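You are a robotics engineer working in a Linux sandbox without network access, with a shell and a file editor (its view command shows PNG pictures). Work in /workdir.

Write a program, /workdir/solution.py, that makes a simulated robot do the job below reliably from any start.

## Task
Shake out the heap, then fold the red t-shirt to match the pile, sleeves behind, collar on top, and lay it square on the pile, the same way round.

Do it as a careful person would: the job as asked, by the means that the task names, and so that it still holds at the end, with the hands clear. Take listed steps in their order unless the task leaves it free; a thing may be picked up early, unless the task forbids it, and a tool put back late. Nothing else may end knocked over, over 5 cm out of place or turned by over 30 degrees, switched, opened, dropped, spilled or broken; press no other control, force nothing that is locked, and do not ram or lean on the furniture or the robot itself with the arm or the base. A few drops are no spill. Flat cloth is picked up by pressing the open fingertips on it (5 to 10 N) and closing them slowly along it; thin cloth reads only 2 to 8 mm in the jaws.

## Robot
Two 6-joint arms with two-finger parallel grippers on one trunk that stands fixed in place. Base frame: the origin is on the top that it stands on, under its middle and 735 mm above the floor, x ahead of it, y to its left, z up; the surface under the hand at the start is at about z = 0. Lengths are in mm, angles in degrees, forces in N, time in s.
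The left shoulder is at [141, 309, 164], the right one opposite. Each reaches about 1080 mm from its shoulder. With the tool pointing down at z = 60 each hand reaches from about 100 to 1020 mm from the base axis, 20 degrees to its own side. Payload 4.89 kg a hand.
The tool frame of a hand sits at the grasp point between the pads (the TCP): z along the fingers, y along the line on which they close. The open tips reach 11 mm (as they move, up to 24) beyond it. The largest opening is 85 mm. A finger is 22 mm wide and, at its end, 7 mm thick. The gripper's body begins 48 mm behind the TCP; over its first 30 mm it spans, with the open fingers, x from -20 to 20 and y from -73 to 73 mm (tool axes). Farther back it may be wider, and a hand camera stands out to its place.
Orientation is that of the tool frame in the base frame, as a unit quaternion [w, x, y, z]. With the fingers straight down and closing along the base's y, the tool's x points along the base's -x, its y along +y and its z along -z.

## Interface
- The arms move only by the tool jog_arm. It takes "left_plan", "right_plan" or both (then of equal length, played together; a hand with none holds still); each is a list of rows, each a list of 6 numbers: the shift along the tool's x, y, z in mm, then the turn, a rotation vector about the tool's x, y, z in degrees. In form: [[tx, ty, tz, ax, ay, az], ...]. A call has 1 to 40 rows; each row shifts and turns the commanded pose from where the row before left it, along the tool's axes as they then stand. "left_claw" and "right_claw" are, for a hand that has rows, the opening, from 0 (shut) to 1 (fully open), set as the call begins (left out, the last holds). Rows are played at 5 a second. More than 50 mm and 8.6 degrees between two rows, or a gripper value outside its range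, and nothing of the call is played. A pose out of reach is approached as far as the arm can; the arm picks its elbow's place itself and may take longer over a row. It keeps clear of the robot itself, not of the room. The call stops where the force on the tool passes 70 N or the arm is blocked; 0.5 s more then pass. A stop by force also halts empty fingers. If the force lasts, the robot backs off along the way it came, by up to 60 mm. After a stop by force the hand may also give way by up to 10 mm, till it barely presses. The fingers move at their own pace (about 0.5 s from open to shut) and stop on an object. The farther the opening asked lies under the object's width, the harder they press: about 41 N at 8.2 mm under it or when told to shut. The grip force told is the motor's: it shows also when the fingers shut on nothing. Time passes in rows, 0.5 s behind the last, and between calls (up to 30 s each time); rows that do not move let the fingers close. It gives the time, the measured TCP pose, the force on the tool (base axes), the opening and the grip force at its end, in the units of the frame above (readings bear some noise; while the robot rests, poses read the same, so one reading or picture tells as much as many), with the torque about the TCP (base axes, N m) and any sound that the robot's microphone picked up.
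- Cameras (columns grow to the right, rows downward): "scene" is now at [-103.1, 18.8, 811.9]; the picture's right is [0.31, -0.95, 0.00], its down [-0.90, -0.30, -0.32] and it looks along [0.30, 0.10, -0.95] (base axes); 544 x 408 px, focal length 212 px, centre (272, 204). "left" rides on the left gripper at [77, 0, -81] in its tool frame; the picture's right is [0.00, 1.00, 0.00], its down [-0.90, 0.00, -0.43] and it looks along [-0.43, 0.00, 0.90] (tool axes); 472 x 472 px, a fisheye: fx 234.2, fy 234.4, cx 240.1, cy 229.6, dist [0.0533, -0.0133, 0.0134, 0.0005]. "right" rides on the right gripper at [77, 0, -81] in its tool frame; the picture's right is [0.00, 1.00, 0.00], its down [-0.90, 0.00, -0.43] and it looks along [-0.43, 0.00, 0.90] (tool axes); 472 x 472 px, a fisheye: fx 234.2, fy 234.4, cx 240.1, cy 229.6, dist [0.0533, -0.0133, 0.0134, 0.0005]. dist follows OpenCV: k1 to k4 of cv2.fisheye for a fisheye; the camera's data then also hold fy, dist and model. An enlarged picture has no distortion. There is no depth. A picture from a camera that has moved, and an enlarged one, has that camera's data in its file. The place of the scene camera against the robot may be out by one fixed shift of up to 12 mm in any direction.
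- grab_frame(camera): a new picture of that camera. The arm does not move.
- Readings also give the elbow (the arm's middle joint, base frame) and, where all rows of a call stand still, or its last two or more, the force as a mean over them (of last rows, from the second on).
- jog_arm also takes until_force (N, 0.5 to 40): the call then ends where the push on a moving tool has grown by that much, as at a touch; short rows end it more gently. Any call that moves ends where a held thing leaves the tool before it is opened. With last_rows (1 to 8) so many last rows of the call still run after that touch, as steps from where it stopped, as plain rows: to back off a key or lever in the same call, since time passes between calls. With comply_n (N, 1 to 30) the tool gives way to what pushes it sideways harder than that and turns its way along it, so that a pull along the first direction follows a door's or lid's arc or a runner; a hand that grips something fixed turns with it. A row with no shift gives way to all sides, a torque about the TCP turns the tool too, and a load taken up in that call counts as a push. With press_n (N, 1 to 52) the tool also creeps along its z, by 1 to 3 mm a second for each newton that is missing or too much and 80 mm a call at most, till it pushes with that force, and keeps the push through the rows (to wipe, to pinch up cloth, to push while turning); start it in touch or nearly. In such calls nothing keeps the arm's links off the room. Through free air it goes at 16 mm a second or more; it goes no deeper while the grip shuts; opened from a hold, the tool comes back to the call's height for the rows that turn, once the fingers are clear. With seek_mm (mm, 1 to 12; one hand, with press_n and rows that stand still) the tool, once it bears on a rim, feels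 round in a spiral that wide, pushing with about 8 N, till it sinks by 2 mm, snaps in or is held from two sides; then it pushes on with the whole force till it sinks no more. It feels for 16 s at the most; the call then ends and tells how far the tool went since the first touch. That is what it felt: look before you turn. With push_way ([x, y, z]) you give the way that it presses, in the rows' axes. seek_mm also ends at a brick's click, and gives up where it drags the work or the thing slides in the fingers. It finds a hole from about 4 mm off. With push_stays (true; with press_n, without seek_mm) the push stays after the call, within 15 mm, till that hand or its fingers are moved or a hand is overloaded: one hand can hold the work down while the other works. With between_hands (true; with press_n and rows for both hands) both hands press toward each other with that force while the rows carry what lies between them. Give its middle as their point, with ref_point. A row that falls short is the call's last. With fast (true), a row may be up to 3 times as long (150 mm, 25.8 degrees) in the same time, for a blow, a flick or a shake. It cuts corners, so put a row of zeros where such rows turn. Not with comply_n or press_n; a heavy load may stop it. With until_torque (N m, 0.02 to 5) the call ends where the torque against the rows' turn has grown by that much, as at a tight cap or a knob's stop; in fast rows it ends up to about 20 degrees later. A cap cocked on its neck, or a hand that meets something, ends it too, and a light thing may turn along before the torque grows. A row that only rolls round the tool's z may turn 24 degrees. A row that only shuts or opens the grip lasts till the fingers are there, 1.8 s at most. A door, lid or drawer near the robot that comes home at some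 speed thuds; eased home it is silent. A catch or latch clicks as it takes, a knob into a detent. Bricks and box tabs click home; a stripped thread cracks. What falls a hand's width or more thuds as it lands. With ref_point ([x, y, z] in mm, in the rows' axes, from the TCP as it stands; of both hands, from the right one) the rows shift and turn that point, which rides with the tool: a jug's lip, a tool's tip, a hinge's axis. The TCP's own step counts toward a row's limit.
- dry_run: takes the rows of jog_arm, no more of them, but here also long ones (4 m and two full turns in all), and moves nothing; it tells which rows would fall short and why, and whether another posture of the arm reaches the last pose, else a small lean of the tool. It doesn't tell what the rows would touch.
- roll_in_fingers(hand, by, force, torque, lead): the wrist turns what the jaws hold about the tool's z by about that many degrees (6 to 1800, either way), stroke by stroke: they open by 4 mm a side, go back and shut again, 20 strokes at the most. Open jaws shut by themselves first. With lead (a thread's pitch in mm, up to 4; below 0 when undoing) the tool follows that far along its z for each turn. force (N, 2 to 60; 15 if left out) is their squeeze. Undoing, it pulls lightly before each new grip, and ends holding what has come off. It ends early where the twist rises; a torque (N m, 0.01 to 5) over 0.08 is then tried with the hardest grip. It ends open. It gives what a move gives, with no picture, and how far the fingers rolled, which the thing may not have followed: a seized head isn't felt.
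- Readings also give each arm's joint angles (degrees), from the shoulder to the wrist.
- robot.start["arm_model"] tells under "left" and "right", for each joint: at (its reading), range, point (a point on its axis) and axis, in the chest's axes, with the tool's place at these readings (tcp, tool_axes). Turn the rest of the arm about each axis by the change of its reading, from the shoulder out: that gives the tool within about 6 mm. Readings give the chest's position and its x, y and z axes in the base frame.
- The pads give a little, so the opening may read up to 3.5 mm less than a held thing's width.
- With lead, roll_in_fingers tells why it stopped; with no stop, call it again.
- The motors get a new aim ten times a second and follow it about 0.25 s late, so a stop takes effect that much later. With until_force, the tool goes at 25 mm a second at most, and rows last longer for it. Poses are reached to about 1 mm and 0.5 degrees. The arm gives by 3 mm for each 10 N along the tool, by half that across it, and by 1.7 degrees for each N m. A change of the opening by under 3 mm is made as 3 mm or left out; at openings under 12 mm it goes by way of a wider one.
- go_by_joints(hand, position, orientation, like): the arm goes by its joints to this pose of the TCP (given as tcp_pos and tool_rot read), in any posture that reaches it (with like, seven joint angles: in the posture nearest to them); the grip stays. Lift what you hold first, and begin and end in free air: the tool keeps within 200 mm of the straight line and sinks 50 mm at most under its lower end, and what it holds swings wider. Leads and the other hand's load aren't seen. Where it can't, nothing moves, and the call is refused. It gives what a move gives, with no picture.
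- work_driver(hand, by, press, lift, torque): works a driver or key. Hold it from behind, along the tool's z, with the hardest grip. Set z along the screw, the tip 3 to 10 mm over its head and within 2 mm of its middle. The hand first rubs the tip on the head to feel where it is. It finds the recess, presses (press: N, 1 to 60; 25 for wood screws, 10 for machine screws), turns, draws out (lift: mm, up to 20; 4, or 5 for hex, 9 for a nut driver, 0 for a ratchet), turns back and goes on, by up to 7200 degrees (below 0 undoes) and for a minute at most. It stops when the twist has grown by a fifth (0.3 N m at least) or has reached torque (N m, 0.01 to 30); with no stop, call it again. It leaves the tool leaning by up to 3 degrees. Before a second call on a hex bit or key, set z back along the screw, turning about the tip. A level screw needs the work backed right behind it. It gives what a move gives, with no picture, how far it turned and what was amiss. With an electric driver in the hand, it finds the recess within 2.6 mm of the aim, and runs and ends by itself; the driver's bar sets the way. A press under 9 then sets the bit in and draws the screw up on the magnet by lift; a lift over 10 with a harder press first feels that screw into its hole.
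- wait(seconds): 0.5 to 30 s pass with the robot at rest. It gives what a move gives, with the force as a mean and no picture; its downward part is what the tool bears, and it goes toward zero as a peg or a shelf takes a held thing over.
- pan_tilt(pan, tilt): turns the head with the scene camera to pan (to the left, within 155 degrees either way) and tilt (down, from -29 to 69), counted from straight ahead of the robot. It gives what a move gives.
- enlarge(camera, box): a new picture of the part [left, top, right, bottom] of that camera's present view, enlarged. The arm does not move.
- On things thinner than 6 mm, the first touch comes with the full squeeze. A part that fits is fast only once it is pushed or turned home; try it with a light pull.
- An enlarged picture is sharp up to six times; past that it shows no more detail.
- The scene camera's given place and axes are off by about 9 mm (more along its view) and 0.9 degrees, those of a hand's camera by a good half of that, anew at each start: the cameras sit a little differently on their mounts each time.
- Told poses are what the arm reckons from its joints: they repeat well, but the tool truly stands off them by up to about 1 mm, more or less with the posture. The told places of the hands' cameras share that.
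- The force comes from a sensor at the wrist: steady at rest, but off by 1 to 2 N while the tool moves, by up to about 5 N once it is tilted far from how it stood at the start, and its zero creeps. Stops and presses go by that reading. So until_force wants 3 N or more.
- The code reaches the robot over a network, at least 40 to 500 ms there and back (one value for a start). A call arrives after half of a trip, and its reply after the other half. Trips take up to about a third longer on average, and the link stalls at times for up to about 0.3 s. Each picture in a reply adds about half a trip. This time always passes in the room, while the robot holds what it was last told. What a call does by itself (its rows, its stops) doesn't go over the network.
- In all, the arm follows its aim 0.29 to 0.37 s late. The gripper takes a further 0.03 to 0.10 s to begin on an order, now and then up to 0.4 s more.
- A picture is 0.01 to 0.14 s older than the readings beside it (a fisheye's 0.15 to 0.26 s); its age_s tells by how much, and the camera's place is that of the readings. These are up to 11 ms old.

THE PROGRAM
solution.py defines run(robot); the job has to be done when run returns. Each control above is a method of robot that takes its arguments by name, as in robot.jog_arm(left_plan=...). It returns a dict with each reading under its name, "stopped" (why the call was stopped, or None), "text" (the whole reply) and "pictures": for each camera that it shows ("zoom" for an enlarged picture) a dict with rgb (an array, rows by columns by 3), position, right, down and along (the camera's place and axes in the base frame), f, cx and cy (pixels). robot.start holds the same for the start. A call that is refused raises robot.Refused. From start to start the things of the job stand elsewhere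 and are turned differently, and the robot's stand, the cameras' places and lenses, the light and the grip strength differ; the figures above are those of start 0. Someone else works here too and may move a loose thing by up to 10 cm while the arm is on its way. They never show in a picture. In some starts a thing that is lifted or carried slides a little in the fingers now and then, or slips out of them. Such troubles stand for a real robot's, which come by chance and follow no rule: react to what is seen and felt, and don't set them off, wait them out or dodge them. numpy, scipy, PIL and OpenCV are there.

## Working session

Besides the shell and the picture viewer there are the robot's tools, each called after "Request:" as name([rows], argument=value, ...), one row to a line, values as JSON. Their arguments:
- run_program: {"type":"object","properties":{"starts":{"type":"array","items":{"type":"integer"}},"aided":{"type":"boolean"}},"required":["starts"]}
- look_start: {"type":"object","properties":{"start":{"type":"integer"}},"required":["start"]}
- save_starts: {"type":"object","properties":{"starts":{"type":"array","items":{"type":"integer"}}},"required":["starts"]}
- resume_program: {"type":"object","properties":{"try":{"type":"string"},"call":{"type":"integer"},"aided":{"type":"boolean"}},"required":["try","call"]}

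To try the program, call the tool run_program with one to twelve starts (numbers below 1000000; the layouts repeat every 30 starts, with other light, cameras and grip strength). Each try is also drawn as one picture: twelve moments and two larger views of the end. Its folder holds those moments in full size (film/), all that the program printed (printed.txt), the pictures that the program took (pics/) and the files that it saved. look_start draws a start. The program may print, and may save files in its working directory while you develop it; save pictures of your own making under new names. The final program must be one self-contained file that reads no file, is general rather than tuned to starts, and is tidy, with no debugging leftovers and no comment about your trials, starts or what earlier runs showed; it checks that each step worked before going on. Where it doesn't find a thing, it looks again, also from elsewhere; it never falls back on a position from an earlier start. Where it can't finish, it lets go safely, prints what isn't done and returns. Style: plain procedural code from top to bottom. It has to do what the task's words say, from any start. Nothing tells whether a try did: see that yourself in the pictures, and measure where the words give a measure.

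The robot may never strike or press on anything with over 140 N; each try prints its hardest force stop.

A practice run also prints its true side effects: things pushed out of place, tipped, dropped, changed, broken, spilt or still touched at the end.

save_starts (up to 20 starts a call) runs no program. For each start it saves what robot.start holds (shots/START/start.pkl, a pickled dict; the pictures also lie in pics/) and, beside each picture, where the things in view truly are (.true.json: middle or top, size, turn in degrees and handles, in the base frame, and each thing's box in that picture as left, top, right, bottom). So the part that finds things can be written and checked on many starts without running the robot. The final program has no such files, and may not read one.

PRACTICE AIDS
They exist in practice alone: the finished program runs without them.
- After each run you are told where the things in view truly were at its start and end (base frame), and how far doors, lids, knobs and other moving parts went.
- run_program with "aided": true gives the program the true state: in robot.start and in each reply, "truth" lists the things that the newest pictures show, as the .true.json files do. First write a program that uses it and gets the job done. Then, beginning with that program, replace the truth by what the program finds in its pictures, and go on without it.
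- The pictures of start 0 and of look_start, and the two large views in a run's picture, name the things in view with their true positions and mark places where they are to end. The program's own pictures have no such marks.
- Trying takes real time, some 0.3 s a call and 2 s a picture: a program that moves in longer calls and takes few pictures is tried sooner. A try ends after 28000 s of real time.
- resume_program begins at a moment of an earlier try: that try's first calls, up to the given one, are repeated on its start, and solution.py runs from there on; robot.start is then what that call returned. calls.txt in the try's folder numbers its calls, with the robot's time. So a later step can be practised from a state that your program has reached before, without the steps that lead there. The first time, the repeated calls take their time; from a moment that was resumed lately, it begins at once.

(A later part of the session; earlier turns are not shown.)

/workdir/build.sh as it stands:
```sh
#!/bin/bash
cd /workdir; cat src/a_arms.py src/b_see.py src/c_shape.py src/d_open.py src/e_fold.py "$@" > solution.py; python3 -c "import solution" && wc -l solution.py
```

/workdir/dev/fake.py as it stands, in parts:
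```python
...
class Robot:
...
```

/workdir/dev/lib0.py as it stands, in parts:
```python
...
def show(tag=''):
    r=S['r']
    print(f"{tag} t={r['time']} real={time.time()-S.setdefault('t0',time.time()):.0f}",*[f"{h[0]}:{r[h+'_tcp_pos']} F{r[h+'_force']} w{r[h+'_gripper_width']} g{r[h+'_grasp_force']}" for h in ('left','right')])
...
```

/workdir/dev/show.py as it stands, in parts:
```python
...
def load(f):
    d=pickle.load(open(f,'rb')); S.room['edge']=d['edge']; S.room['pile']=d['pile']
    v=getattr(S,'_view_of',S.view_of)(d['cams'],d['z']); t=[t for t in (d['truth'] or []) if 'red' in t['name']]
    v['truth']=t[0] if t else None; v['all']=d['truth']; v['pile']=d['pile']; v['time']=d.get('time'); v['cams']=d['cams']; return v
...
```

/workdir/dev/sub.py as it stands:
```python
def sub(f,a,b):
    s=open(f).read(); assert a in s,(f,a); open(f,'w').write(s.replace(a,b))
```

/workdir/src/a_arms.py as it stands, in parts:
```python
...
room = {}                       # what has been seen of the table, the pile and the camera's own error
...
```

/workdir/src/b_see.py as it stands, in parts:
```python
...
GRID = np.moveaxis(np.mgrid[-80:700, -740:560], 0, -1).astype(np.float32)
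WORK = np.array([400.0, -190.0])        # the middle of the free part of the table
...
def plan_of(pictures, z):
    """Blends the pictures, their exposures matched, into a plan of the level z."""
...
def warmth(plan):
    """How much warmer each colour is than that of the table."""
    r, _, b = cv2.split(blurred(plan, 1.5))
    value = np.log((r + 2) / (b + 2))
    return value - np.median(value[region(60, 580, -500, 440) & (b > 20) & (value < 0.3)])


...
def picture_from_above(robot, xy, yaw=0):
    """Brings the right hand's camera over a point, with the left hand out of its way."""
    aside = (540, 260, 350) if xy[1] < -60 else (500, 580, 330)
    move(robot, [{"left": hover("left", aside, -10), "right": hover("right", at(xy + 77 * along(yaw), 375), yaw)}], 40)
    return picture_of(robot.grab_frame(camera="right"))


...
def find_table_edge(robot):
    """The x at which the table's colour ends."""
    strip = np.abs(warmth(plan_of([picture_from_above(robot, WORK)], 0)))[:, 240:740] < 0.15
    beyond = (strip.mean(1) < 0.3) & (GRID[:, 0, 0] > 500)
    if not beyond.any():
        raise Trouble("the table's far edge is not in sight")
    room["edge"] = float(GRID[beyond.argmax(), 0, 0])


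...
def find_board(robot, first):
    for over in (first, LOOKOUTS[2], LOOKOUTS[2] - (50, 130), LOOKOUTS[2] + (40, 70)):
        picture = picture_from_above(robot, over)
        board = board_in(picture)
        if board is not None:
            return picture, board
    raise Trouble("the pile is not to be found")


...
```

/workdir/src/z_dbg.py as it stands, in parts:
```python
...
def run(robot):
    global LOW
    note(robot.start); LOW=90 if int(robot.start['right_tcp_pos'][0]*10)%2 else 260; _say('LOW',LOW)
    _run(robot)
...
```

```bash
cd /workdir && cat src/e_fold.py src/z_dbg.py; cat dev/fake.py
```

```text
# ---------------------------------------------------------------- folding

def take(robot, choices, closing, opening):
    """Pinches at the first of the choices in reach, and once more if the fingers come up empty."""
    for deeper in (0, 1.5):
        grips = plan_grips(robot, [{h: p - deeper * UP for h, p in points.items()} for points in choices], closing)
        try:
            pinch(robot, grips, opening)
            return grips
        except Trouble:
            let_go(robot, grips, opening=opening)
    raise Trouble("the fingers get no hold on the cloth")


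def fold_over(robot, choices, closing, opening):
    """Pinches the cloth and turns it over in a low arc; each choice gives the hands a start and an end point."""
    grips = take(robot, [{h: ends[0] for h, ends in choice.items()} for choice in choices], closing, opening)
    arcs = {}
    for h, (start, rot) in grips.items():
        end = min((ends for choice in choices for ends in choice.values()), key=lambda ends: distance(ends[0], start))[1]
        onward, height = (end - start)[:2], max(0.38 * distance(start, end), 26)
        arcs[h] = [within_reach(h, start + (end - start) * t + UP * height * 4 * t * (1 - t), leaning(rot, onward, 40 * t))
                   for t in (1 - np.cos(np.pi * np.arange(1, 8) / 7)) / 2]
    move(robot, [dict(zip(arcs, poses)) for poses in zip(*arcs.values())], opening=0)
    check_hold(grips)
    let_go(robot, grips, onward, opening=30)


def fold_side(robot, view, frame, side):
    """Folds one side, with its sleeve, onto the back."""
    ways = []
    for u, fold in ((320, PILE_WIDTH / 2 + 3), (28, PILE_WIDTH / 2 - 6)):
        v = edge_at(view, frame, side, u) - 12
        while support(to_table(frame, (u, side * (v + 10)))) > 0:
            v -= 2
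        start, end = to_table(frame, [(u, side * v), (u, side * (2 * fold - v))])
        ways.append((at(start, -1), at(end, 17)))
    fold_over(robot, [dict(zip(HANDS, ways)), dict(zip(HANDS, ways[::-1]))], along(frame[2] + 90), 30)
    for _ in range(3):
        view = look(robot, tiles=1)
        outline = to_frame(frame, view["outline"]) * (1, side)
        u, v = outline[outline[:, 1].argmax()]
        if v < PILE_WIDTH / 2 + 14:
            return view
        start, end = to_table(frame, [(u, side * (v - 10)), (u, side * (PILE_WIDTH - v - 15))])
        fold_over(robot, [{h: (at(start, 0), at(end, 20))} for h in HANDS[::side]], along(frame[2] + 90), 30)
    raise Trouble("a side of the shirt does not stay folded")


def fold_hem(robot, view, frame):
    """Folds the hem up onto the back, so far that the shirt is as long as the pile."""
    outline = to_frame(frame, view["outline"])
    hem = outline[np.abs(outline[:, 1]) < 40, 0].min(initial=40) + 17
    reach = 2 * (outline[:, 0].max() - PILE_LENGTH - 20) - hem
    ways = {}
    for h in HANDS:
        v = SIDE[h] * (edge_at(view, frame, SIDE[h], 45) - 24)
        start, end = to_table(frame, [(hem, v), (reach, v)])
        ways[h] = (at(start, 0), at(end, 30))
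    fold_over(robot, [ways], along(frame[2]), 36)
    size = rectangle(look(robot, z=12, tiles=1)["outline"], frame[2])[1]
    if np.any(np.abs(size - (PILE_LENGTH, PILE_WIDTH)) > 24):
        raise Trouble(f"the folded shirt measures {np.round(size)}")


# ---------------------------------------------------------------- onto the pile

def lift_by_fold(robot, view, toward_collar, z):
    """Lifts the folded shirt by its fold till it hangs with its front to the robot; gives its length and the twists."""
    frame, (length, _) = rectangle(view["outline"], toward_collar)
    outline = to_frame(frame, view["outline"])
    fold = outline[outline[:, 0] < 40 - length / 2]
    points = []
    for side in (1, -1):
        v = (fold[:, 1].max() + fold[:, 1].min()) / 2 + side * (np.ptp(fold[:, 1]) / 2 - 24)
        points.append(at(to_table(frame, (fold[np.abs(fold[:, 1] - v) < 5, 0].min() + 15, v)), z))
    twists = twists_of(take(robot, either_way(*points)[:1], along(frame[2]), 46))
    *start, _, line, span = line_now()
    rising = [(*(start + on * along(frame[2])), z + up, line, span) for on, up in ((70, 110), (130, length + 30))]
    carry(robot, rising, twists, ease=3)
    return length, twists


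def lay_on_pile(robot, length, twists):
    """Sets the hanging shirt's collar on that of the pile and lays the rest down behind it."""
    pile, high, (x, y, _, line, span) = room["pile"], PILE_TOP + length + 20, line_now()
    carry(robot, [(x, y, high, line, span), (*to_table(pile, (-length / 2 - 5, 0)), high, pile[2] + 90, span)], twists)
    stations = through([(*to_table(pile, (-length / 2, 0)), high - 25, pile[2] + 90, span)], twists)
    for back, z in ((64, 73), (19, 18)):
        stations.append({h: within_reach(h, at(to_table(pile, (length / 2 - back, SIDE[h] * span / 2)), PILE_TOP + z),
                                         leaning(down(pile[2] + 90 + twists[h]), along(pile[2]), 30)) for h in HANDS})
    move(robot, stations, step=30, ease=3)
    check_hold(HANDS)
    let_go(robot, HANDS, along(pile[2]), opening=36)


def off_the_pile(view):
    """How far the shirt's four edges lie outside those of the pile: far, left, near and right."""
    outline = to_frame(room["pile"], view["outline"])
    return np.r_[outline.max(0), -outline.min(0)] - np.tile((PILE_LENGTH / 2, PILE_WIDTH / 2), 2)


def fold_and_stack(robot, first):
    view, frame = shake_out(robot, first)
    for side in (1, -1):
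        view = fold_side(robot, view, frame, side)
    fold_hem(robot, view, frame)
    find_pile(robot)
    lay_on_pile(robot, *lift_by_fold(robot, look(robot, z=12, tiles=1), frame[2], 2))
    view = look(robot, room["pile"][:2], z=PILE_TOP + 12)
    if np.abs(off_the_pile(view)).max() > 15:
        lay_on_pile(robot, *lift_by_fold(robot, view, room["pile"][2] + 180, PILE_TOP + 3))
        view = look(robot, room["pile"][:2], z=PILE_TOP + 12)


def run(robot):
    note(robot.start)
    try:
        find_table_edge(robot)
        find_camera_error(robot)
        find_table_edge(robot)
        find_pile(robot)
        fold_and_stack(robot, LOOKOUTS[1])
    except Trouble as trouble:
        put_down(robot)
        print("not done:", trouble)


# ================= DEV ONLY
import time, pickle
DBG={'n':0,'t0':time.time()}
def _red():
    t=[t for t in now.get('truth',[]) if 'red' in t['name']]
    return t[0] if t else None
def _say(*a): print(f"[{now['time']:.0f}s/{time.time()-DBG['t0']:.0f}]",*a)
def _hands(): return ' '.join(f"{h[0]}:{np.round(pose(h)[0]).astype(int).tolist()} Fz{now[h+'_force'][2]} w{now[h+'_gripper_width']} g{now[h+'_grasp_force']}" for h in HANDS if now[h+'_gripper_width']<25)
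_view_of=view_of
def view_of(pictures,z):
    v=_view_of(pictures,z); DBG['n']+=1; t=_red()
    pickle.dump({'cams':[{k:x for k,x in p.items()} for p in pictures],'z':z,'truth':now.get('truth'),'edge':room['edge'],'pile':room.get('pile'),'time':now['time']},open(f"view{DBG['n']:02d}.pkl",'wb'))
    _say('view',DBG['n'],'area',v['mask'].sum()//100,'front',v['front'],'open',t and t['lies_open'],'top',t and t['top_z'])
    return v
def _wrap(name,before=None,after=None):
    f=globals()[name]
    def g(*a,**k):
        if before: before(*a,**k)
        r=f(*a,**k)
        if after: after(r,*a,**k)
        return r
    globals()[name]=g
for _n in ('hang_by_one','hang_by_two','hang_by_hem','fold_side','fold_hem','lay_on_pile','put_down'):
    _wrap(_n,before=lambda *a,_n=_n,**k:_say(_n))
_wrap('pinch',after=lambda r,*a,**k:_say('  pinched',_hands()))
_wrap('let_go',before=lambda *a,**k:_say('  release',_hands()))
def _hang(r,robot,*a,**k):
    note(robot.grab_frame(camera='scene')); t=_red(); _say('  span',round(r),t and t['own_corners'])
_wrap('stretch',after=_hang)
_wrap('find_table_edge',after=lambda r,robot:(_say('edge',room['edge']),robot.pan_tilt(pan=-15,tilt=45)))
_wrap('find_pile',after=lambda r,*a:_say('pile',np.round(room['pile'],1),[(t['centre'],t['yaw']-90) for t in now.get('truth',[]) if 'cream' in t['name']]))
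_wrap('pile_in',after=lambda r,*a:_say('  pile size',np.round(r[1])))
_wrap('lying_flat',after=lambda r,*a,**k:r is not None and _say('flat',np.round(r,1)))

_wrap('find_camera_error',after=lambda r,*a:_say('camerr',np.round(room.get('camera error',0),1)))
_wrap('off_the_pile',after=lambda r,*a:_say('off pile',np.round(r)))
_wrap('lift_by_fold',after=lambda r,*a:_say('  lifted',round(r[0]),_hands()))
_wrap('fold_over',before=lambda robot,ch,*a:_say('  fold_over',[np.round(e[0]).astype(int).tolist() for e in ch[0].values()]))
_run=run
def run(robot):
    global LOW
    note(robot.start); LOW=90 if int(robot.start['right_tcp_pos'][0]*10)%2 else 260; _say('LOW',LOW)
    _run(robot)
def in_reach(robot, stations):
    paths = route(stations, step=200, turn=45)
    try: t=robot.dry_run(**{h + "_plan": as_rows(h, p) for h, p in paths.items()})["text"]
    except robot.Refused as e: _say('  refused',e); return False
    if 'fall short' in t: _say('  not in reach',[np.round(g[0]).astype(int).tolist() for g in stations[-1].values()],t[:100])
    return 'fall short' not in t
import sys,glob,json,pickle,os,time
sys.path.insert(0,'/workdir'); sys.path.insert(0,'/workdir/dev')
import numpy as np,cv2,geo
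from scipy.spatial.transform import Rotation as R
import solution as S
class Refused(Exception): pass
DIST=[0.0533,-0.0133,0.0134,0.0005]
def tex(files,z=4,dx=0,dy=0,rot=0):
    S.room.setdefault('edge',615)
    p=S.plan_of([geo.load(f) for f in files],z); m=S.shirt_masks(p)[0]
    M=cv2.getRotationMatrix2D((550,480),rot,1); M[:,2]+=(dy,dx)
    return cv2.warpAffine(p,M,(1300,780)),cv2.warpAffine(np.uint8(m),M,(1300,780))
class Robot:
    Refused=Refused
    def __init__(s,k,scenes):
        s.start=pickle.load(open(f'/workdir/shots/{k}/start.pkl','rb')); s.t=0; s.scenes=scenes; s.i=0
        T={x['name']:x for x in json.load(open(f'/workdir/shots/{k}/pics/000_scene.true.json'))['things']}
        s.pile=np.r_[T['folded cream t-shirt']['centre'][:2],T['folded cream t-shirt']['yaw']-90]; s.board=np.r_[T['linen board']['centre'][:2],T['linen board']['yaw']-90]
        s.p={h:np.array(s.start[h+'_tcp_pos']) for h in S.HANDS}; s.r={h:R.from_quat(np.roll(s.start[h+'_tool_rot'],-1)) for h in S.HANDS}; s.w={h:85 for h in S.HANDS}; s.rest=None; s.bad=set()
    def reply(s,**k):
        d={'time':s.t,'stopped':None,'text':'every row is in reach','pictures':{}}
        u=S.unit(s.p['left']-s.p['right']); f=0.07*max(0,np.linalg.norm(s.p['left']-s.p['right'])-s.rest) if s.rest else 0
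        for h in S.HANDS: d.update({h+'_tcp_pos':s.p[h].round(1).tolist(),h+'_tool_rot':np.roll(s.r[h].as_quat(),1).tolist(),h+'_gripper_width':s.w[h],h+'_grasp_force':0,h+'_force':(-S.SIDE[h]*u*f).round(1).tolist()})
        d.update(k); return d
    def jog_arm(s,fast=False,until_force=None,**k):
        n={len(k[h+'_plan']) for h in S.HANDS if h+'_plan' in k}; assert len(n)==1 and 1<=max(n)<=40,n
        json.dumps(k)
        was=any(w<10 for w in s.w.values())
        for h in S.HANDS:
            if h+'_claw' in k: s.w[h]=max(4,85*k[h+'_claw'])
        if was and not any(w<10 for w in s.w.values()): s.i+=1; s.rest=None
        if not was and all(w<10 for w in s.w.values()): s.rest=np.linalg.norm(s.p['left']-s.p['right'])+15
        for j in range(max(n)):
            for h in S.HANDS:
                if h+'_plan' not in k: continue
                row=np.array(k[h+'_plan'][j]); m=3 if fast else 1
                assert np.linalg.norm(row[:3])<=50*m and np.linalg.norm(row[3:])<=8.6*m,(row,np.linalg.norm(row[:3]),np.linalg.norm(row[3:]))
                s.p[h]=s.p[h]+s.r[h].apply(row[:3]); s.r[h]=s.r[h]*R.from_rotvec(row[3:],degrees=True)
                rad,sp,ex,ro=S.posture(h,s.p[h]+23*s.r[h].apply([0,0,1]),s.r[h])
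                if rad<150 or not 150<sp<810 or abs(ro)>172 or (h=='left' and ex<-100):
                    key=(h,s.i,round(s.t))
                    if key not in s.bad: print('   !!',h,'scene',s.i,np.round(s.p[h]),np.round([rad,sp,ex,ro])); s.bad.add(key)
            d=np.linalg.norm(s.p['left']-s.p['right'])
            if d<100: print('   !! hands',round(d))
        s.t+=0.2*max(n)+0.7; return s.reply()
    def dry_run(s,**k):
        for r in k.values():
            r=np.array(r); assert len(r)<=40 and np.linalg.norm(r[:,:3],axis=1).sum()<4000 and np.linalg.norm(r[:,3:],axis=1).sum()<720
        return {'text':'every row is in reach'}
    def pan_tilt(s,**k): return s.reply()
    def wait(s,seconds): s.t+=seconds; return s.reply()
    def cam(s,h):
        r=s.r[h]; return dict(position=s.p[h]+r.apply([77,0,-81]),right=r.apply([0,1,0]),down=r.apply(S.unit([-.9,0,-.43])),along=r.apply(S.unit([-.43,0,.9])),f=234.2,fy=234.4,cx=240.1,cy=229.6,dist=DIST,model='fisheye')
    def rays(s,c,u,v):
        x,y=(u-c['cx'])/c['f'],(v-c['cy'])/c['f']
        if c.get('model')=='fisheye':
            td=np.hypot(x,y)+1e-9; th=td.copy()
            for _ in range(8): th=td/np.polyval(DIST[::-1]+[1],th**2)
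            k=np.tan(np.minimum(th,1.5))/td; x,y=x*k,y*k
        return x[...,None]*c['right']+y[...,None]*c['down']+c['along']
    def render(s,c):
        v,u=np.mgrid[0:472,0:472]+.5; d=s.rays(c,u,v)
        hit=lambda z:(c['position']+d*((z-c['position'][2])/np.minimum(d[...,2:],-1e-3)))[...,:2]
        im=np.zeros((472,472,3),np.float32)+(215,185,165); P=hit(0)
        im[(P[...,0]<615)&(P[...,0]>-190)&(P[...,1]<470)&(P[...,1]>-725)]=(175,195,198)
        im[np.all(np.abs(S.to_frame(s.board,hit(10)))<(140,125),-1)]=(200,150,100)
        im[np.all(np.abs(S.to_frame(s.pile,hit(44)))<(114,94),-1)]=(205,190,168)
        p,m=s.scenes[min(s.i,len(s.scenes)-1)]; q=np.float32(hit(4)-S.ORIGIN)[...,::-1].copy()
        k=cv2.remap(m,q,None,cv2.INTER_NEAREST)>0; im[k]=cv2.remap(p,q,None,cv2.INTER_LINEAR)[k]
        c['rgb']=np.uint8(im); return c
    def grab_frame(s,camera): return s.reply(pictures={camera:s.render(s.cam(camera if camera!='scene' else 'right'))})
    def enlarge(s,camera,box):
        assert 0<=box[0]<box[2]<=472 and 0<=box[1]<box[3]<=472,box
        c=s.cam(camera); b=np.array(box,float); m=(b[:2]+b[2:])/2
        a=S.unit(s.rays(c,m[:1],m[1:])[0]); e=S.unit(s.rays(c,b[:1],m[1:])[0]); r=S.unit(c['right']-a*(a@c['right']))
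        return s.reply(pictures={'zoom':s.render(dict(position=c['position'],along=a,right=r,down=np.cross(a,r),f=236/np.tan(np.arccos(a@e)),cx=236,cy=236))})
if __name__=='__main__':
    os.makedirs('/tmp/fk',exist_ok=True); os.chdir('/tmp/fk'); D='/workdir/runs/'
    g=lambda p:sorted(glob.glob(D+p))
    def tv(f,dx=0,dy=0,z=None):
        import show; v=show.load(D+f+'.pkl'); M=np.float32([[1,0,dy],[0,1,dx]])
        return cv2.warpAffine(np.float32(v['plan']),M,(1300,780)),cv2.warpAffine(np.uint8(v['mask']),M,(1300,780))
    sc=[tv('017_start4/view01'),tv('017_start4/view02'),tv('017_start4/view03'),tv('017_start4/view04'),tv('017_start4/view05'),tv('017_start11/view05'),tv('017_start14/view08'),tv('017_start14/view09'),tv('017_start14/view10'),tv('017_start14/view11'),tv('017_start14/view11',-110,420)]
    for k in map(int,sys.argv[1:]):
        S.room.clear(); rb=Robot(k,sc); rb.i=int(os.environ.get('I0',0)); print('START',k)
        if os.environ.get('TRUTHHEM'):
            def fh(view):
                if rb.i not in(4,5): return None
                T=sorted(S.tips_of(view),key=lambda t:t['at'][0])[:2]; return [t['at'] for t in T],np.array([1.,0])
            S.find_hem=fh
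        S.run(rb)
```

```bash
cd /workdir && ./build.sh src/z_dbg.py && (time python3 dev/fake.py 8) 2>&1 | tail -40
```

```text
997 solution.py
[160s/10] view 6 area 1280 front False open None top None
[160s/10] hang_by_hem
[166s/11]   pinched l:[206, -13, -1] Fz0.0 w4 g0 r:[210, -302, 4] Fz-0.0 w4 g0
[172s/11]   span 305 None
[182s/11]   release l:[203, -22, 6] Fz-0.0 w4 g0 r:[203, -327, 6] Fz0.0 w4 g0
[186s/11] view 7 area 1295 front False open None top None
[186s/12] flat [ 193.5 -160.5    0.4]
[186s/12] fold_side
[186s/12]   fold_over [[512, 3, -1], [221, -23, -1]]
[192s/12]   pinched l:[512, 3, -1] Fz-0.0 w4 g0 r:[221, -23, -1] Fz0.0 w4 g0
[194s/12]   release l:[513, -125, 17] Fz0.0 w4 g0 r:[221, -121, 17] Fz-0.0 w4 g0
[199s/12] view 8 area 1070 front False open None top None
[199s/12] fold_side
[199s/12]   fold_over [[515, -339, -1], [223, -304, -1]]
[205s/12]   pinched l:[515, -339, 1] Fz0.0 w4 g0 r:[223, -304, 2] Fz-0.0 w4 g0
[207s/12]   release l:[514, -173, 17] Fz-0.0 w4 g0 r:[222, -194, 17] Fz0.0 w4 g0
[212s/12] view 9 area 833 front False open None top None
[212s/12] fold_hem
[212s/12]   fold_over [[201, -92, 0], [202, -229, 0]]
[218s/13]   pinched l:[201, -92, 2] Fz0.0 w4 g0 r:[202, -229, 2] Fz-0.0 w4 g0
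[221s/13]   release l:[534, -90, 30] Fz-0.0 w4 g0 r:[535, -227, 30] Fz0.0 w4 g0
[226s/13] view 10 area 439 front False open None top None
[229s/13]   pile size [229. 190.]
[229s/13] pile [439.  182.2   9. ] []
[231s/14] view 11 area 439 front False open None top None
[237s/14]   pinched l:[394, -83, 2] Fz0.0 w4 g0 r:[399, -242, 2] Fz-0.0 w4 g0
[240s/14]   lifted 233 l:[524, -80, 265] Fz0.0 w4 g0 r:[529, -239, 265] Fz-0.0 w4 g0
[240s/14] lay_on_pile
[247s/14]   release l:[523, 276, 70] Fz0.0 w4 g0 r:[548, 119, 70] Fz-0.0 w4 g0
[252s/15] view 12 area 347 front False open None top None
[252s/15] off pile [-46.  83.  30. -68.]
[258s/15]   pinched l:[463, 315, 55] Fz0.0 w4 g0 r:[464, 183, 55] Fz-0.0 w4 g0
[260s/15]   lifted 207 l:[333, 314, 292] Fz0.0 w4 g0 r:[334, 181, 292] Fz-0.0 w4 g0
[260s/15] lay_on_pile
[266s/15]   release l:[512, 261, 70] Fz0.0 w4 g0 r:[533, 130, 70] Fz-0.0 w4 g0
[271s/16] view 13 area 347 front False open None top None

real	0m16.226s
user	0m15.380s
sys	0m1.182s
```

```bash
cd /workdir && cat > /tmp/fk2.py <<'E'
import sys,os,glob
sys.path.insert(0,'/workdir'); sys.path.insert(0,'/workdir/dev')
import numpy as np,cv2
import fake, solution as S, show
os.makedirs('/tmp/fk',exist_ok=True); os.chdir('/tmp/fk'); D='/workdir/runs/'
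def tv(f,dx=0,dy=0):
    v=show.load(D+f+'.pkl'); M=np.float32([[1,0,dy],[0,1,dx]])
    return cv2.warpAffine(np.float32(v['plan']),M,(1300,780)),cv2.warpAffine(np.uint8(v['mask']),M,(1300,780))
sc=[tv('017_start14/view08'),tv('017_start14/view09'),tv('017_start14/view10'),tv('017_start14/view11'),tv('017_start14/view11',-110,420)]
lf=S.lying_flat
S.lying_flat=lambda view,leeway:lf(view,2)
for k in map(int,sys.argv[1:]):
    S.room.clear(); rb=fake.Robot(k,sc); print('START',k); S.run(rb)
E
python3 /tmp/fk2.py 1 7 2>&1 | tail -70
```

```text
START 1
[0s/1] LOW 260
[2s/1] edge 501.0
[10s/2] camerr [-0.2 -0.1  1. ]
[16s/2] edge 501.0
[18s/3]   pile size [230. 190.]
[18s/3] pile [348.  295.1   7. ] []
[23s/4] view 1 area 1186 front False open None top None
[23s/4] hang_by_hem
[29s/4]   pinched l:[221, -40, -1] Fz0.0 w4 g0 r:[217, -301, 4] Fz-0.0 w4 g0
[35s/4]   span 277 None
[44s/4]   release l:[89, -1, 6] Fz-0.0 w4 g0 r:[89, -279, 6] Fz0.0 w4 g0
[49s/5] view 2 area 971 front False open None top None
[49s/5] hang_by_two
[55s/5]   pinched l:[201, -90, -1] Fz0.0 w4 g0 r:[210, -301, 3] Fz-0.0 w4 g0
[64s/5]   span 237 None
[73s/5]   release l:[441, -22, 8] Fz0.0 w4 g0 r:[441, -258, 8] Fz-0.0 w4 g0
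[78s/6] view 3 area 743 front False open None top None
[78s/7] hang_by_two
[84s/7]   pinched l:[548, -69, -1] Fz0.0 w4 g0 r:[548, -247, -1] Fz-0.0 w4 g0
[93s/7]   span 219 None
[102s/7]   release l:[441, -30, 8] Fz0.0 w4 g0 r:[441, -250, 8] Fz-0.0 w4 g0
[107s/8] view 4 area 373 front False open None top None
[107s/8] hang_by_one
[112s/8]   pinched r:[548, -69, -1] Fz0.0 w4 g0
[125s/8]   release r:[410, -600, 15] Fz0.0 w4 g0
[132s/9] view 5 area 456 front False open None top None
[132s/10] hang_by_one
[137s/10]   pinched r:[281, 351, 54] Fz0.0 w4 g0
[150s/10]   release r:[410, -600, 15] Fz0.0 w4 g0
[158s/11] view 6 area 456 front False open None top None
[158s/11] hang_by_one
[163s/11]   pinched r:[281, 351, 54] Fz0.0 w4 g0
[176s/11]   release r:[410, -600, 15] Fz0.0 w4 g0
[184s/12] view 7 area 456 front False open None top None
[184s/12] hang_by_one
[189s/12]   pinched r:[282, 350, 54] Fz0.0 w4 g0
[202s/12]   release r:[410, -600, 15] Fz0.0 w4 g0
[210s/13] view 8 area 456 front False open None top None
[210s/14] hang_by_one
[215s/14]   pinched r:[281, 351, 54] Fz0.0 w4 g0
[228s/14]   release r:[410, -600, 15] Fz0.0 w4 g0
[236s/15] view 9 area 456 front False open None top None
[236s/15] hang_by_one
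[241s/15]   pinched r:[281, 351, 54] Fz0.0 w4 g0
[254s/15]   release r:[410, -600, 15] Fz0.0 w4 g0
[256s/15] put_down
[256s/15]   release 
not done: the shirt would not come to lie flat
START 7
[0s/15] LOW 90
[2s/16] edge 501.0
[10s/17] put_down
[10s/17]   release 
   !! right scene 0 [512. 302. 486.] [749. 817. 282. -49.]
not done: the pile is not to be found
```

```bash
cd /workdir && python3 - <<'E'
import sys; sys.path.insert(0,'dev')
from sub import sub
sub('src/b_see.py','''    strip = np.abs(warmth(plan_of([picture_from_above(robot, WORK)], 0)))[:, 240:740] < 0.15
    beyond = (strip.mean(1) < 0.3) & (GRID[:, 0, 0] > 500)''','''    warm = warmth(plan_of([picture_from_above(robot, WORK)], 0))[:, 240:740]
    beyond = (((np.abs(warm) < 0.15) | (warm > 0.9)).mean(1) < 0.3) & (GRID[:, 0, 0] > 500)''')
sub('src/b_see.py','LOOKOUTS[2] + (40, 70)','LOOKOUTS[2] + (20, 40)')
E
./build.sh src/z_dbg.py; python3 - <<'E'
import sys,pickle,glob
sys.path.insert(0,'/workdir'); sys.path.insert(0,'/workdir/dev')
import numpy as np, solution as S, geo
for d in sorted(glob.glob('/workdir/runs/017_start*')):
    f=sorted(glob.glob(d+'/pics/*right.png'))[:3]
    out=[]
    for g in f:
        c=geo.load(g)
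        if c['position'][2]<400: continue
        w=S.warmth(S.plan_of([c],0))[:,240:740]
        b=(((np.abs(w)<0.15)|(w>0.9)).mean(1)<0.3)&(S.GRID[:,0,0]>500)
        out.append((S.GRID[b.argmax(),0,0], np.round(np.median(w[730:760]),2)))
    print(d[-8:],out)
E
```

```text
997 solution.py
_start10 [(np.float32(619.0), np.float32(0.26)), (np.float32(623.0), np.float32(0.24))]
_start11 [(np.float32(621.0), np.float32(0.26)), (np.float32(617.0), np.float32(0.28)), (np.float32(623.0), np.float32(0.28))]
_start12 [(np.float32(619.0), np.float32(0.23)), (np.float32(621.0), np.float32(0.25)), (np.float32(662.0), np.float32(0.21))]
_start13 [(np.float32(633.0), np.float32(0.27)), (np.float32(627.0), np.float32(0.27)), (np.float32(634.0), np.float32(0.22))]
_start14 [(np.float32(628.0), np.float32(0.27)), (np.float32(634.0), np.float32(0.28))]
_start15 [(np.float32(613.0), np.float32(0.27)), (np.float32(610.0), np.float32(0.27)), (np.float32(615.0), np.float32(0.26))]
7_start4 [(np.float32(621.0), np.float32(0.27)), (np.float32(624.0), np.float32(0.25))]
7_start5 [(np.float32(613.0), np.float32(0.25)), (np.float32(647.0), np.float32(0.23))]
7_start6 [(np.float32(619.0), np.float32(0.27)), (np.float32(620.0), np.float32(0.26))]
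7_start7 [(np.float32(619.0), np.float32(0.28)), (np.float32(617.0), np.float32(0.28))]
7_start8 [(np.float32(624.0), np.float32(0.24)), (np.float32(633.0), np.float32(0.23))]
7_start9 [(np.float32(623.0), np.float32(0.25)), (np.float32(623.0), np.float32(0.24)), (np.float32(631.0), np.float32(0.23))]
```

Request:
run_program(starts=[16,17,18,19,20,21,22,23,24,25,26,27], aided=true)

```text
start 16: the program ran to its end; ended at 338 s after 168 calls; force stops 0; side effects: none; picture: runs/019_start16/film.png
truly, at the start (base frame, mm): red t-shirt middle [123.0, 129.0, 32.0], its own corners (two of the hem, then the upper outer ends) [[44.0, 125.0, 1.0], [116.0, 134.0, 1.0], [172.0, 31.0, 1.0], [68.0, 206.0, 1.0]], the middle of its top edge [207.0, 107.0, 5.0], 21% lying open; folded cream t-shirt middle [396.0, 249.0, 41.0], turned 107.0 degrees; folded blue t-shirt middle [394.0, 252.0, 20.0], turned 104.0 degrees; linen board middle [396.0, 254.0, 5.0], turned 105.0 degrees
truly, at the end (base frame, mm): red t-shirt middle [260.0, 168.0, 32.0], its own corners (two of the hem, then the upper outer ends) [[331.0, 131.0, 16.0], [307.0, 299.0, 53.0], [290.0, 200.0, 30.0], [289.0, 201.0, 48.0]], the middle of its top edge [295.0, 181.0, 12.0], 24% lying open; folded cream t-shirt middle [411.0, 249.0, 41.0], turned 103.0 degrees; folded blue t-shirt middle [396.0, 252.0, 20.0], turned 104.0 degrees; linen board middle [396.0, 254.0, 5.0], turned 105.0 degrees
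, -50, 8], [538, -130, 8]] left hand would fall short: row 3, 4 (row 3: the arm would meet the other arm; short by 127.0 mm and
[177s/1312]   release l:[539, -51, 7] Fz0.5 w3.2 g33.7 r:[240, -129, 9] Fz1.4 w4.0 g9.3
[184s/1345] view 5 area 1268 front True open 0.84 top 28.0
[184s/1345] hang_by_hem
[195s/1434]   pinched l:[245, -119, 3] Fz11.4 w4.0 g33.8 r:[529, -46, 4] Fz10.2 w3.2 g33.4
[203s/1619]   span 309 [[439.0, -326.0, 496.0], [444.0, 3.0, 483.0], [478.0, 33.0, 164.0], [474.0, -305.0, 146.0]]
[214s/1835]   release l:[209, 15, 7] Fz0.8 w4.0 g34.3 r:[211, -295, 7] Fz5.2 w3.2 g34.1
[220s/1907] view 6 area 1487 front False open 0.97 top 23.0
[220s/1907] flat [ 167.  -140.4    1.7]
[220s/1907] fold_side
[220s/1907]   fold_over [[480, 106, -1], [191, 14, -1]]
[234s/2041]   pinched l:[481, 105, 3] Fz10.2 w2.9 g8.0 r:[191, 15, 3] Fz19.5 w2.3 g33.8
[238s/2080]   release l:[486, -172, 12] Fz-0.6 w2.3 g8.2 r:[195, -117, 13] Fz2.1 w2.3 g33.4
[244s/2101] view 7 area 1097 front False open 0.72 top 21.0
[244s/2101] fold_side
[244s/2101]   fold_over [[492, -322, -1], [199, -280, -1]]
[253s/2129]   pinched l:[493, -323, 4] Fz11.1 w2.9 g33.6 r:[201, -280, 6] Fz9.4 w2.0 g33.5
[256s/2197]   release l:[486, -134, 12] Fz1.1 w2.9 g34.1 r:[194, -176, 12] Fz2.8 w2.0 g34.2
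[261s/2253] view 8 area 787 front False open 0.52 top 33.0
[261s/2253] fold_hem
[261s/2253]   fold_over [[172, -76, 0], [176, -202, 0]]
[270s/2326]   pinched l:[173, -77, 6] Fz10.1 w2.3 g34.1 r:[178, -201, 6] Fz13.1 w3.6 g34.3
[273s/2404]   release l:[533, -66, 26] Fz-0.3 w2.3 g33.4 r:[536, -193, 24] Fz5.5 w3.6 g33.7
[279s/2447] view 9 area 406 front False open 0.28 top 41.0
[283s/2456]   pile size [222. 188.]
[283s/2456] pile [398.1 249.3  16.8] [([396.0, 249.0, 41.0], 17.0)]
[287s/2469] view 10 area 406 front False open 0.28 top 41.0
[300s/2646]   pinched l:[374, -67, 8] Fz12.2 w8.1 g10.6 r:[385, -205, 8] Fz15.0 w8.1 g31.2
[302s/2709]   lifted 231 l:[506, -67, 256] Fz-0.9 w7.5 g9.9 r:[517, -204, 255] Fz-0.6 w7.5 g29.8
[302s/2709] lay_on_pile
[308s/2798]   release l:[276, 281, 276] Fz0.6 w7.5 g8.9 r:[316, 137, 286] Fz-1.0 w7.5 g29.8
[314s/2867] view 11 area 283 front False open 0.23 top 75.0
[314s/2867] off pile [-173.  -14.  109.   61.]
[325s/2917]   release l:[286, 273, 60] Fz0.6 w3.2 g33.5 r:[358, 115, 58] Fz1.6 w0.0 g25.5
[333s/2981]   release l:[286, 273, 58] Fz-0.2 w3.6 g33.7 r:[357, 116, 57] Fz1.6 w0.0 g24.9
[336s/3006] put_down
[336s/3006]   release 
not done: the fingers get no hold on the cloth

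start 17: the program ran to its end; ended at 243 s after 147 calls; force stops 0; side effects: none; picture: runs/019_start17/film.png
truly, at the start (base frame, mm): red t-shirt middle [117.0, 111.0, 32.0], its own corners (two of the hem, then the upper outer ends) [[196.0, 115.0, 1.0], [124.0, 106.0, 1.0], [68.0, 209.0, 1.0], [172.0, 34.0, 1.0]], the middle of its top edge [33.0, 133.0, 5.0], 21% lying open; folded cream t-shirt middle [366.0, 290.0, 41.0], turned 75.0 degrees; folded blue t-shirt middle [371.0, 299.0, 20.0], turned 73.0 degrees; linen board middle [369.0, 295.0, 5.0], turned 74.0 degrees
truly, at the end (base frame, mm): red t-shirt middle [277.0, -308.0, 26.0], its own corners (two of the hem, then the upper outer ends) [[237.0, -306.0, 6.0], [126.0, -327.0, 2.0], [230.0, -371.0, 1.0], [271.0, -245.0, 2.0]], the middle of its top edge [386.0, -333.0, 2.0], 25% lying open
01.0, 140.0]]
[130s/1122]   release l:[209, 4, 7] Fz0.5 w3.1 g26.3 r:[210, -285, 7] Fz2.2 w3.5 g26.4
[135s/1142] view 4 area 1249 front False open 0.82 top 27.0
[135s/1142] hang_by_hem
[149s/1200]   pinched l:[208, 5, 3] Fz10.5 w6.6 g3.0 r:[202, -277, 6] Fz13.2 w3.5 g19.5
trying again: stopped in row 8 (right hand): the held thing left the tool; the commanded pose is now the measured one
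[151s/1223] put_down
[156s/1258]   release l:[460, -189, 40] Fz0.5 w3.5 g25.8 r:[460, -520, 250] Fz-0.1 w0.0 g20.7
[161s/1285] view 5 area 662 front False open 0.45 top 58.0
[161s/1285] hang_by_two
[170s/1317]   pinched l:[575, -82, 3] Fz11.3 w2.3 g26.0 r:[510, -303, 5] Fz17.5 w3.1 g26.0
trying again: stopped in row 15 (right hand): the held thing left the tool; the commanded pose is now the measured one
[173s/1424] put_down
[173s/1424]   release l:[426, -12, 472] Fz0.1 w0.0 g21.2 r:[421, -229, 478] Fz-0.1 w0.0 g20.5
[178s/1462] view 6 area 420 front False open 0.28 top 61.0
[178s/1462] hang_by_one
[190s/1669]   pinched r:[360, -163, 7] Fz22.5 w5.9 g5.9
trying again: stopped in row 14 (right hand): the held thing left the tool; the commanded pose is now the measured one
[193s/1779] put_down
[193s/1779]   release r:[385, -148, 508] Fz-0.2 w0.0 g21.0
[197s/1814] view 7 area 519 front True open 0.34 top 80.0
[197s/1814] hang_by_one
[197s/1816]   not in reach [[205, -286, 3]] right hand would fall short: row 4, 5 (row 4: the arm would meet the robot's body; short by 26.0 mm 
[205s/1900]   pinched r:[209, -285, 9] Fz28.0 w2.3 g25.8
trying again: stopped in row 15 (right hand): the held thing left the tool; the commanded pose is now the measured one
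[208s/2007] put_down
[208s/2007]   release r:[340, -188, 537] Fz-0.4 w0.0 g19.9
[213s/2046] view 8 area 405 front True open 0.26 top 71.0
[213s/2047] hang_by_one
[220s/2096]   pinched r:[369, -177, 3] Fz19.5 w5.5 g15.9
trying again: stopped in row 13 (right hand): the held thing left the tool; the commanded pose is now the measured one
[224s/2133] put_down
[224s/2133]   release r:[385, -166, 457] Fz-0.6 w0.0 g21.3
[228s/2162] view 9 area 443 front True open 0.3 top 84.0
[228s/2162] hang_by_one
[235s/2227]   pinched r:[260, -349, 7] Fz22.3 w3.9 g25.5
trying again: stopped in row 15 (right hand): the held thing left the tool; the commanded pose is now the measured one
[239s/2331] put_down
[239s/2331]   release r:[349, -227, 511] Fz0.0 w0.0 g20.6
[241s/2346] put_down
[241s/2346]   release 
not done: the shirt would not come to lie flat

start 18: the program ran to its end; ended at 305 s after 171 calls; force stops 0; side effects: none; picture: runs/019_start18/film.png
truly, at the start (base frame, mm): red t-shirt middle [123.0, 129.0, 32.0], its own corners (two of the hem, then the upper outer ends) [[44.0, 125.0, 1.0], [116.0, 134.0, 1.0], [172.0, 31.0, 1.0], [68.0, 206.0, 1.0]], the middle of its top edge [207.0, 107.0, 5.0], 21% lying open; folded cream t-shirt middle [445.0, 220.0, 41.0], turned 84.0 degrees; folded blue t-shirt middle [448.0, 234.0, 20.0], turned 81.0 degrees; linen board middle [447.0, 225.0, 5.0], turned 82.0 degrees
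truly, at the end (base frame, mm): red t-shirt middle [467.0, 216.0, 66.0], its own corners (two of the hem, then the upper outer ends) [[374.0, 142.0, 53.0], [419.0, 265.0, 59.0], [418.0, 223.0, 59.0], [428.0, 208.0, 78.0]], the middle of its top edge [342.0, 217.0, 53.0], 32% lying open; folded cream t-shirt middle [452.0, 219.0, 41.0], turned 84.0 degrees; folded blue t-shirt middle [454.0, 233.0, 20.0], turned 81.0 degrees; linen board middle [447.0, 225.0, 5.0], turned 82.0 degrees
rm would meet the other arm; short by 108.0 mm and 20
[155s/1252]   release l:[530, -53, 7] Fz0.1 w2.7 g31.5 r:[249, -129, 8] Fz1.0 w3.6 g32.0
[162s/1276] view 5 area 1328 front True open 0.87 top 36.0
[162s/1276] hang_by_hem
[175s/1405]   pinched l:[248, -127, 3] Fz9.2 w6.3 g4.0 r:[527, -44, 3] Fz9.9 w3.1 g32.0
[183s/1611]   span 309 [[443.0, -338.0, 489.0], [441.0, -2.0, 485.0], [437.0, 9.0, 160.0], [445.0, -316.0, 149.0]]
[194s/1820]   release l:[210, 12, 6] Fz0.8 w3.6 g31.7 r:[209, -297, 7] Fz0.6 w3.1 g32.0
[199s/1892] view 6 area 1378 front False open 0.9 top 29.0
[199s/1893] flat [ 183.4 -142.2    4. ]
[199s/1893] fold_side
[199s/1893]   fold_over [[490, 63, -1], [201, 10, -1]]
[207s/1951]   pinched l:[491, 62, 4] Fz14.8 w2.3 g31.4 r:[202, 11, 4] Fz20.6 w1.7 g31.8
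[210s/1975]   release l:[501, -108, 11] Fz4.1 w2.3 g31.7 r:[209, -114, 12] Fz-0.1 w1.3 g31.9
[215s/1995] view 7 area 1121 front False open 0.74 top 32.0
[215s/1995] fold_side
[215s/1995]   fold_over [[516, -312, -1], [221, -278, -1]]
[223s/2026]   pinched l:[516, -311, 4] Fz8.8 w3.1 g31.3 r:[222, -277, 5] Fz18.1 w2.3 g31.9
[226s/2053]   release l:[503, -123, 12] Fz-2.4 w2.7 g32.0 r:[214, -180, 13] Fz0.4 w2.3 g31.6
[231s/2086] view 8 area 815 front False open 0.54 top 38.0
[231s/2086] fold_hem
[231s/2086]   fold_over [[170, -71, 0], [179, -199, 0]]
[238s/2149]   pinched l:[171, -72, 4] Fz7.5 w2.3 g31.6 r:[181, -197, 5] Fz13.3 w4.0 g31.9
[242s/2228]   release l:[530, -47, 25] Fz0.8 w2.3 g31.9 r:[538, -174, 24] Fz0.3 w4.0 g32.3
[247s/2285] view 9 area 432 front False open 0.3 top 42.0
[251s/2292]   pile size [220. 187.]
[251s/2292] pile [445.  221.7  -6.9] [([445.0, 220.0, 41.0], -6.0)]
[254s/2304] view 10 area 432 front False open 0.3 top 42.0
[263s/2409]   pinched l:[375, -44, 8] Fz16.9 w7.1 g32.0 r:[393, -196, 8] Fz16.3 w8.0 g26.9
[266s/2465]   lifted 230 l:[504, -34, 254] Fz-0.8 w6.7 g31.8 r:[523, -186, 255] Fz-1.2 w7.1 g23.7
[266s/2465] lay_on_pile
[273s/2602]   release l:[549, 288, 70] Fz2.1 w6.7 g31.9 r:[532, 134, 70] Fz1.1 w6.7 g23.7
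[279s/2654] view 11 area 477 front True open 0.33 top 91.0
[279s/2654] off pile [15.  8. 10. 13.]
[288s/2773]   pinched l:[560, 285, 59] Fz9.4 w7.6 g19.4 r:[548, 133, 60] Fz10.0 w7.1 g20.1
[291s/2841]   lifted 254 l:[431, 299, 335] Fz-0.5 w7.6 g19.1 r:[418, 147, 333] Fz-0.6 w6.7 g19.8
[291s/2841] lay_on_pile
[298s/3048]   release l:[560, 284, 69] Fz1.4 w6.7 g17.4 r:[542, 133, 69] Fz-0.1 w6.7 g19.9
[303s/3092] view 12 area 477 front True open 0.32 top 85.0

start 19: the program ran to its end; ended at 196 s after 159 calls; force stops 0; side effects: none; picture: runs/019_start19/film.png
truly, at the start (base frame, mm): red t-shirt middle [117.0, 111.0, 32.0], its own corners (two of the hem, then the upper outer ends) [[196.0, 115.0, 1.0], [124.0, 106.0, 1.0], [68.0, 209.0, 1.0], [172.0, 34.0, 1.0]], the middle of its top edge [33.0, 133.0, 5.0], 21% lying open; folded cream t-shirt middle [419.0, 190.0, 41.0], turned 112.0 degrees; folded blue t-shirt middle [417.0, 198.0, 20.0], turned 110.0 degrees; linen board middle [419.0, 195.0, 5.0], turned 111.0 degrees
truly, at the end (base frame, mm): red t-shirt middle [399.0, -172.0, 7.0], its own corners (two of the hem, then the upper outer ends) [[182.0, -217.0, 18.0], [194.0, -140.0, 7.0], [529.0, -139.0, 12.0], [529.0, -237.0, 15.0]], the middle of its top edge [589.0, -179.0, 2.0], 52% lying open; folded cream t-shirt middle [419.0, 190.0, 41.0], turned 112.0 degrees; folded blue t-shirt middle [417.0, 198.0, 20.0], turned 110.0 degrees; linen board middle [419.0, 195.0, 5.0], turned 111.0 degrees
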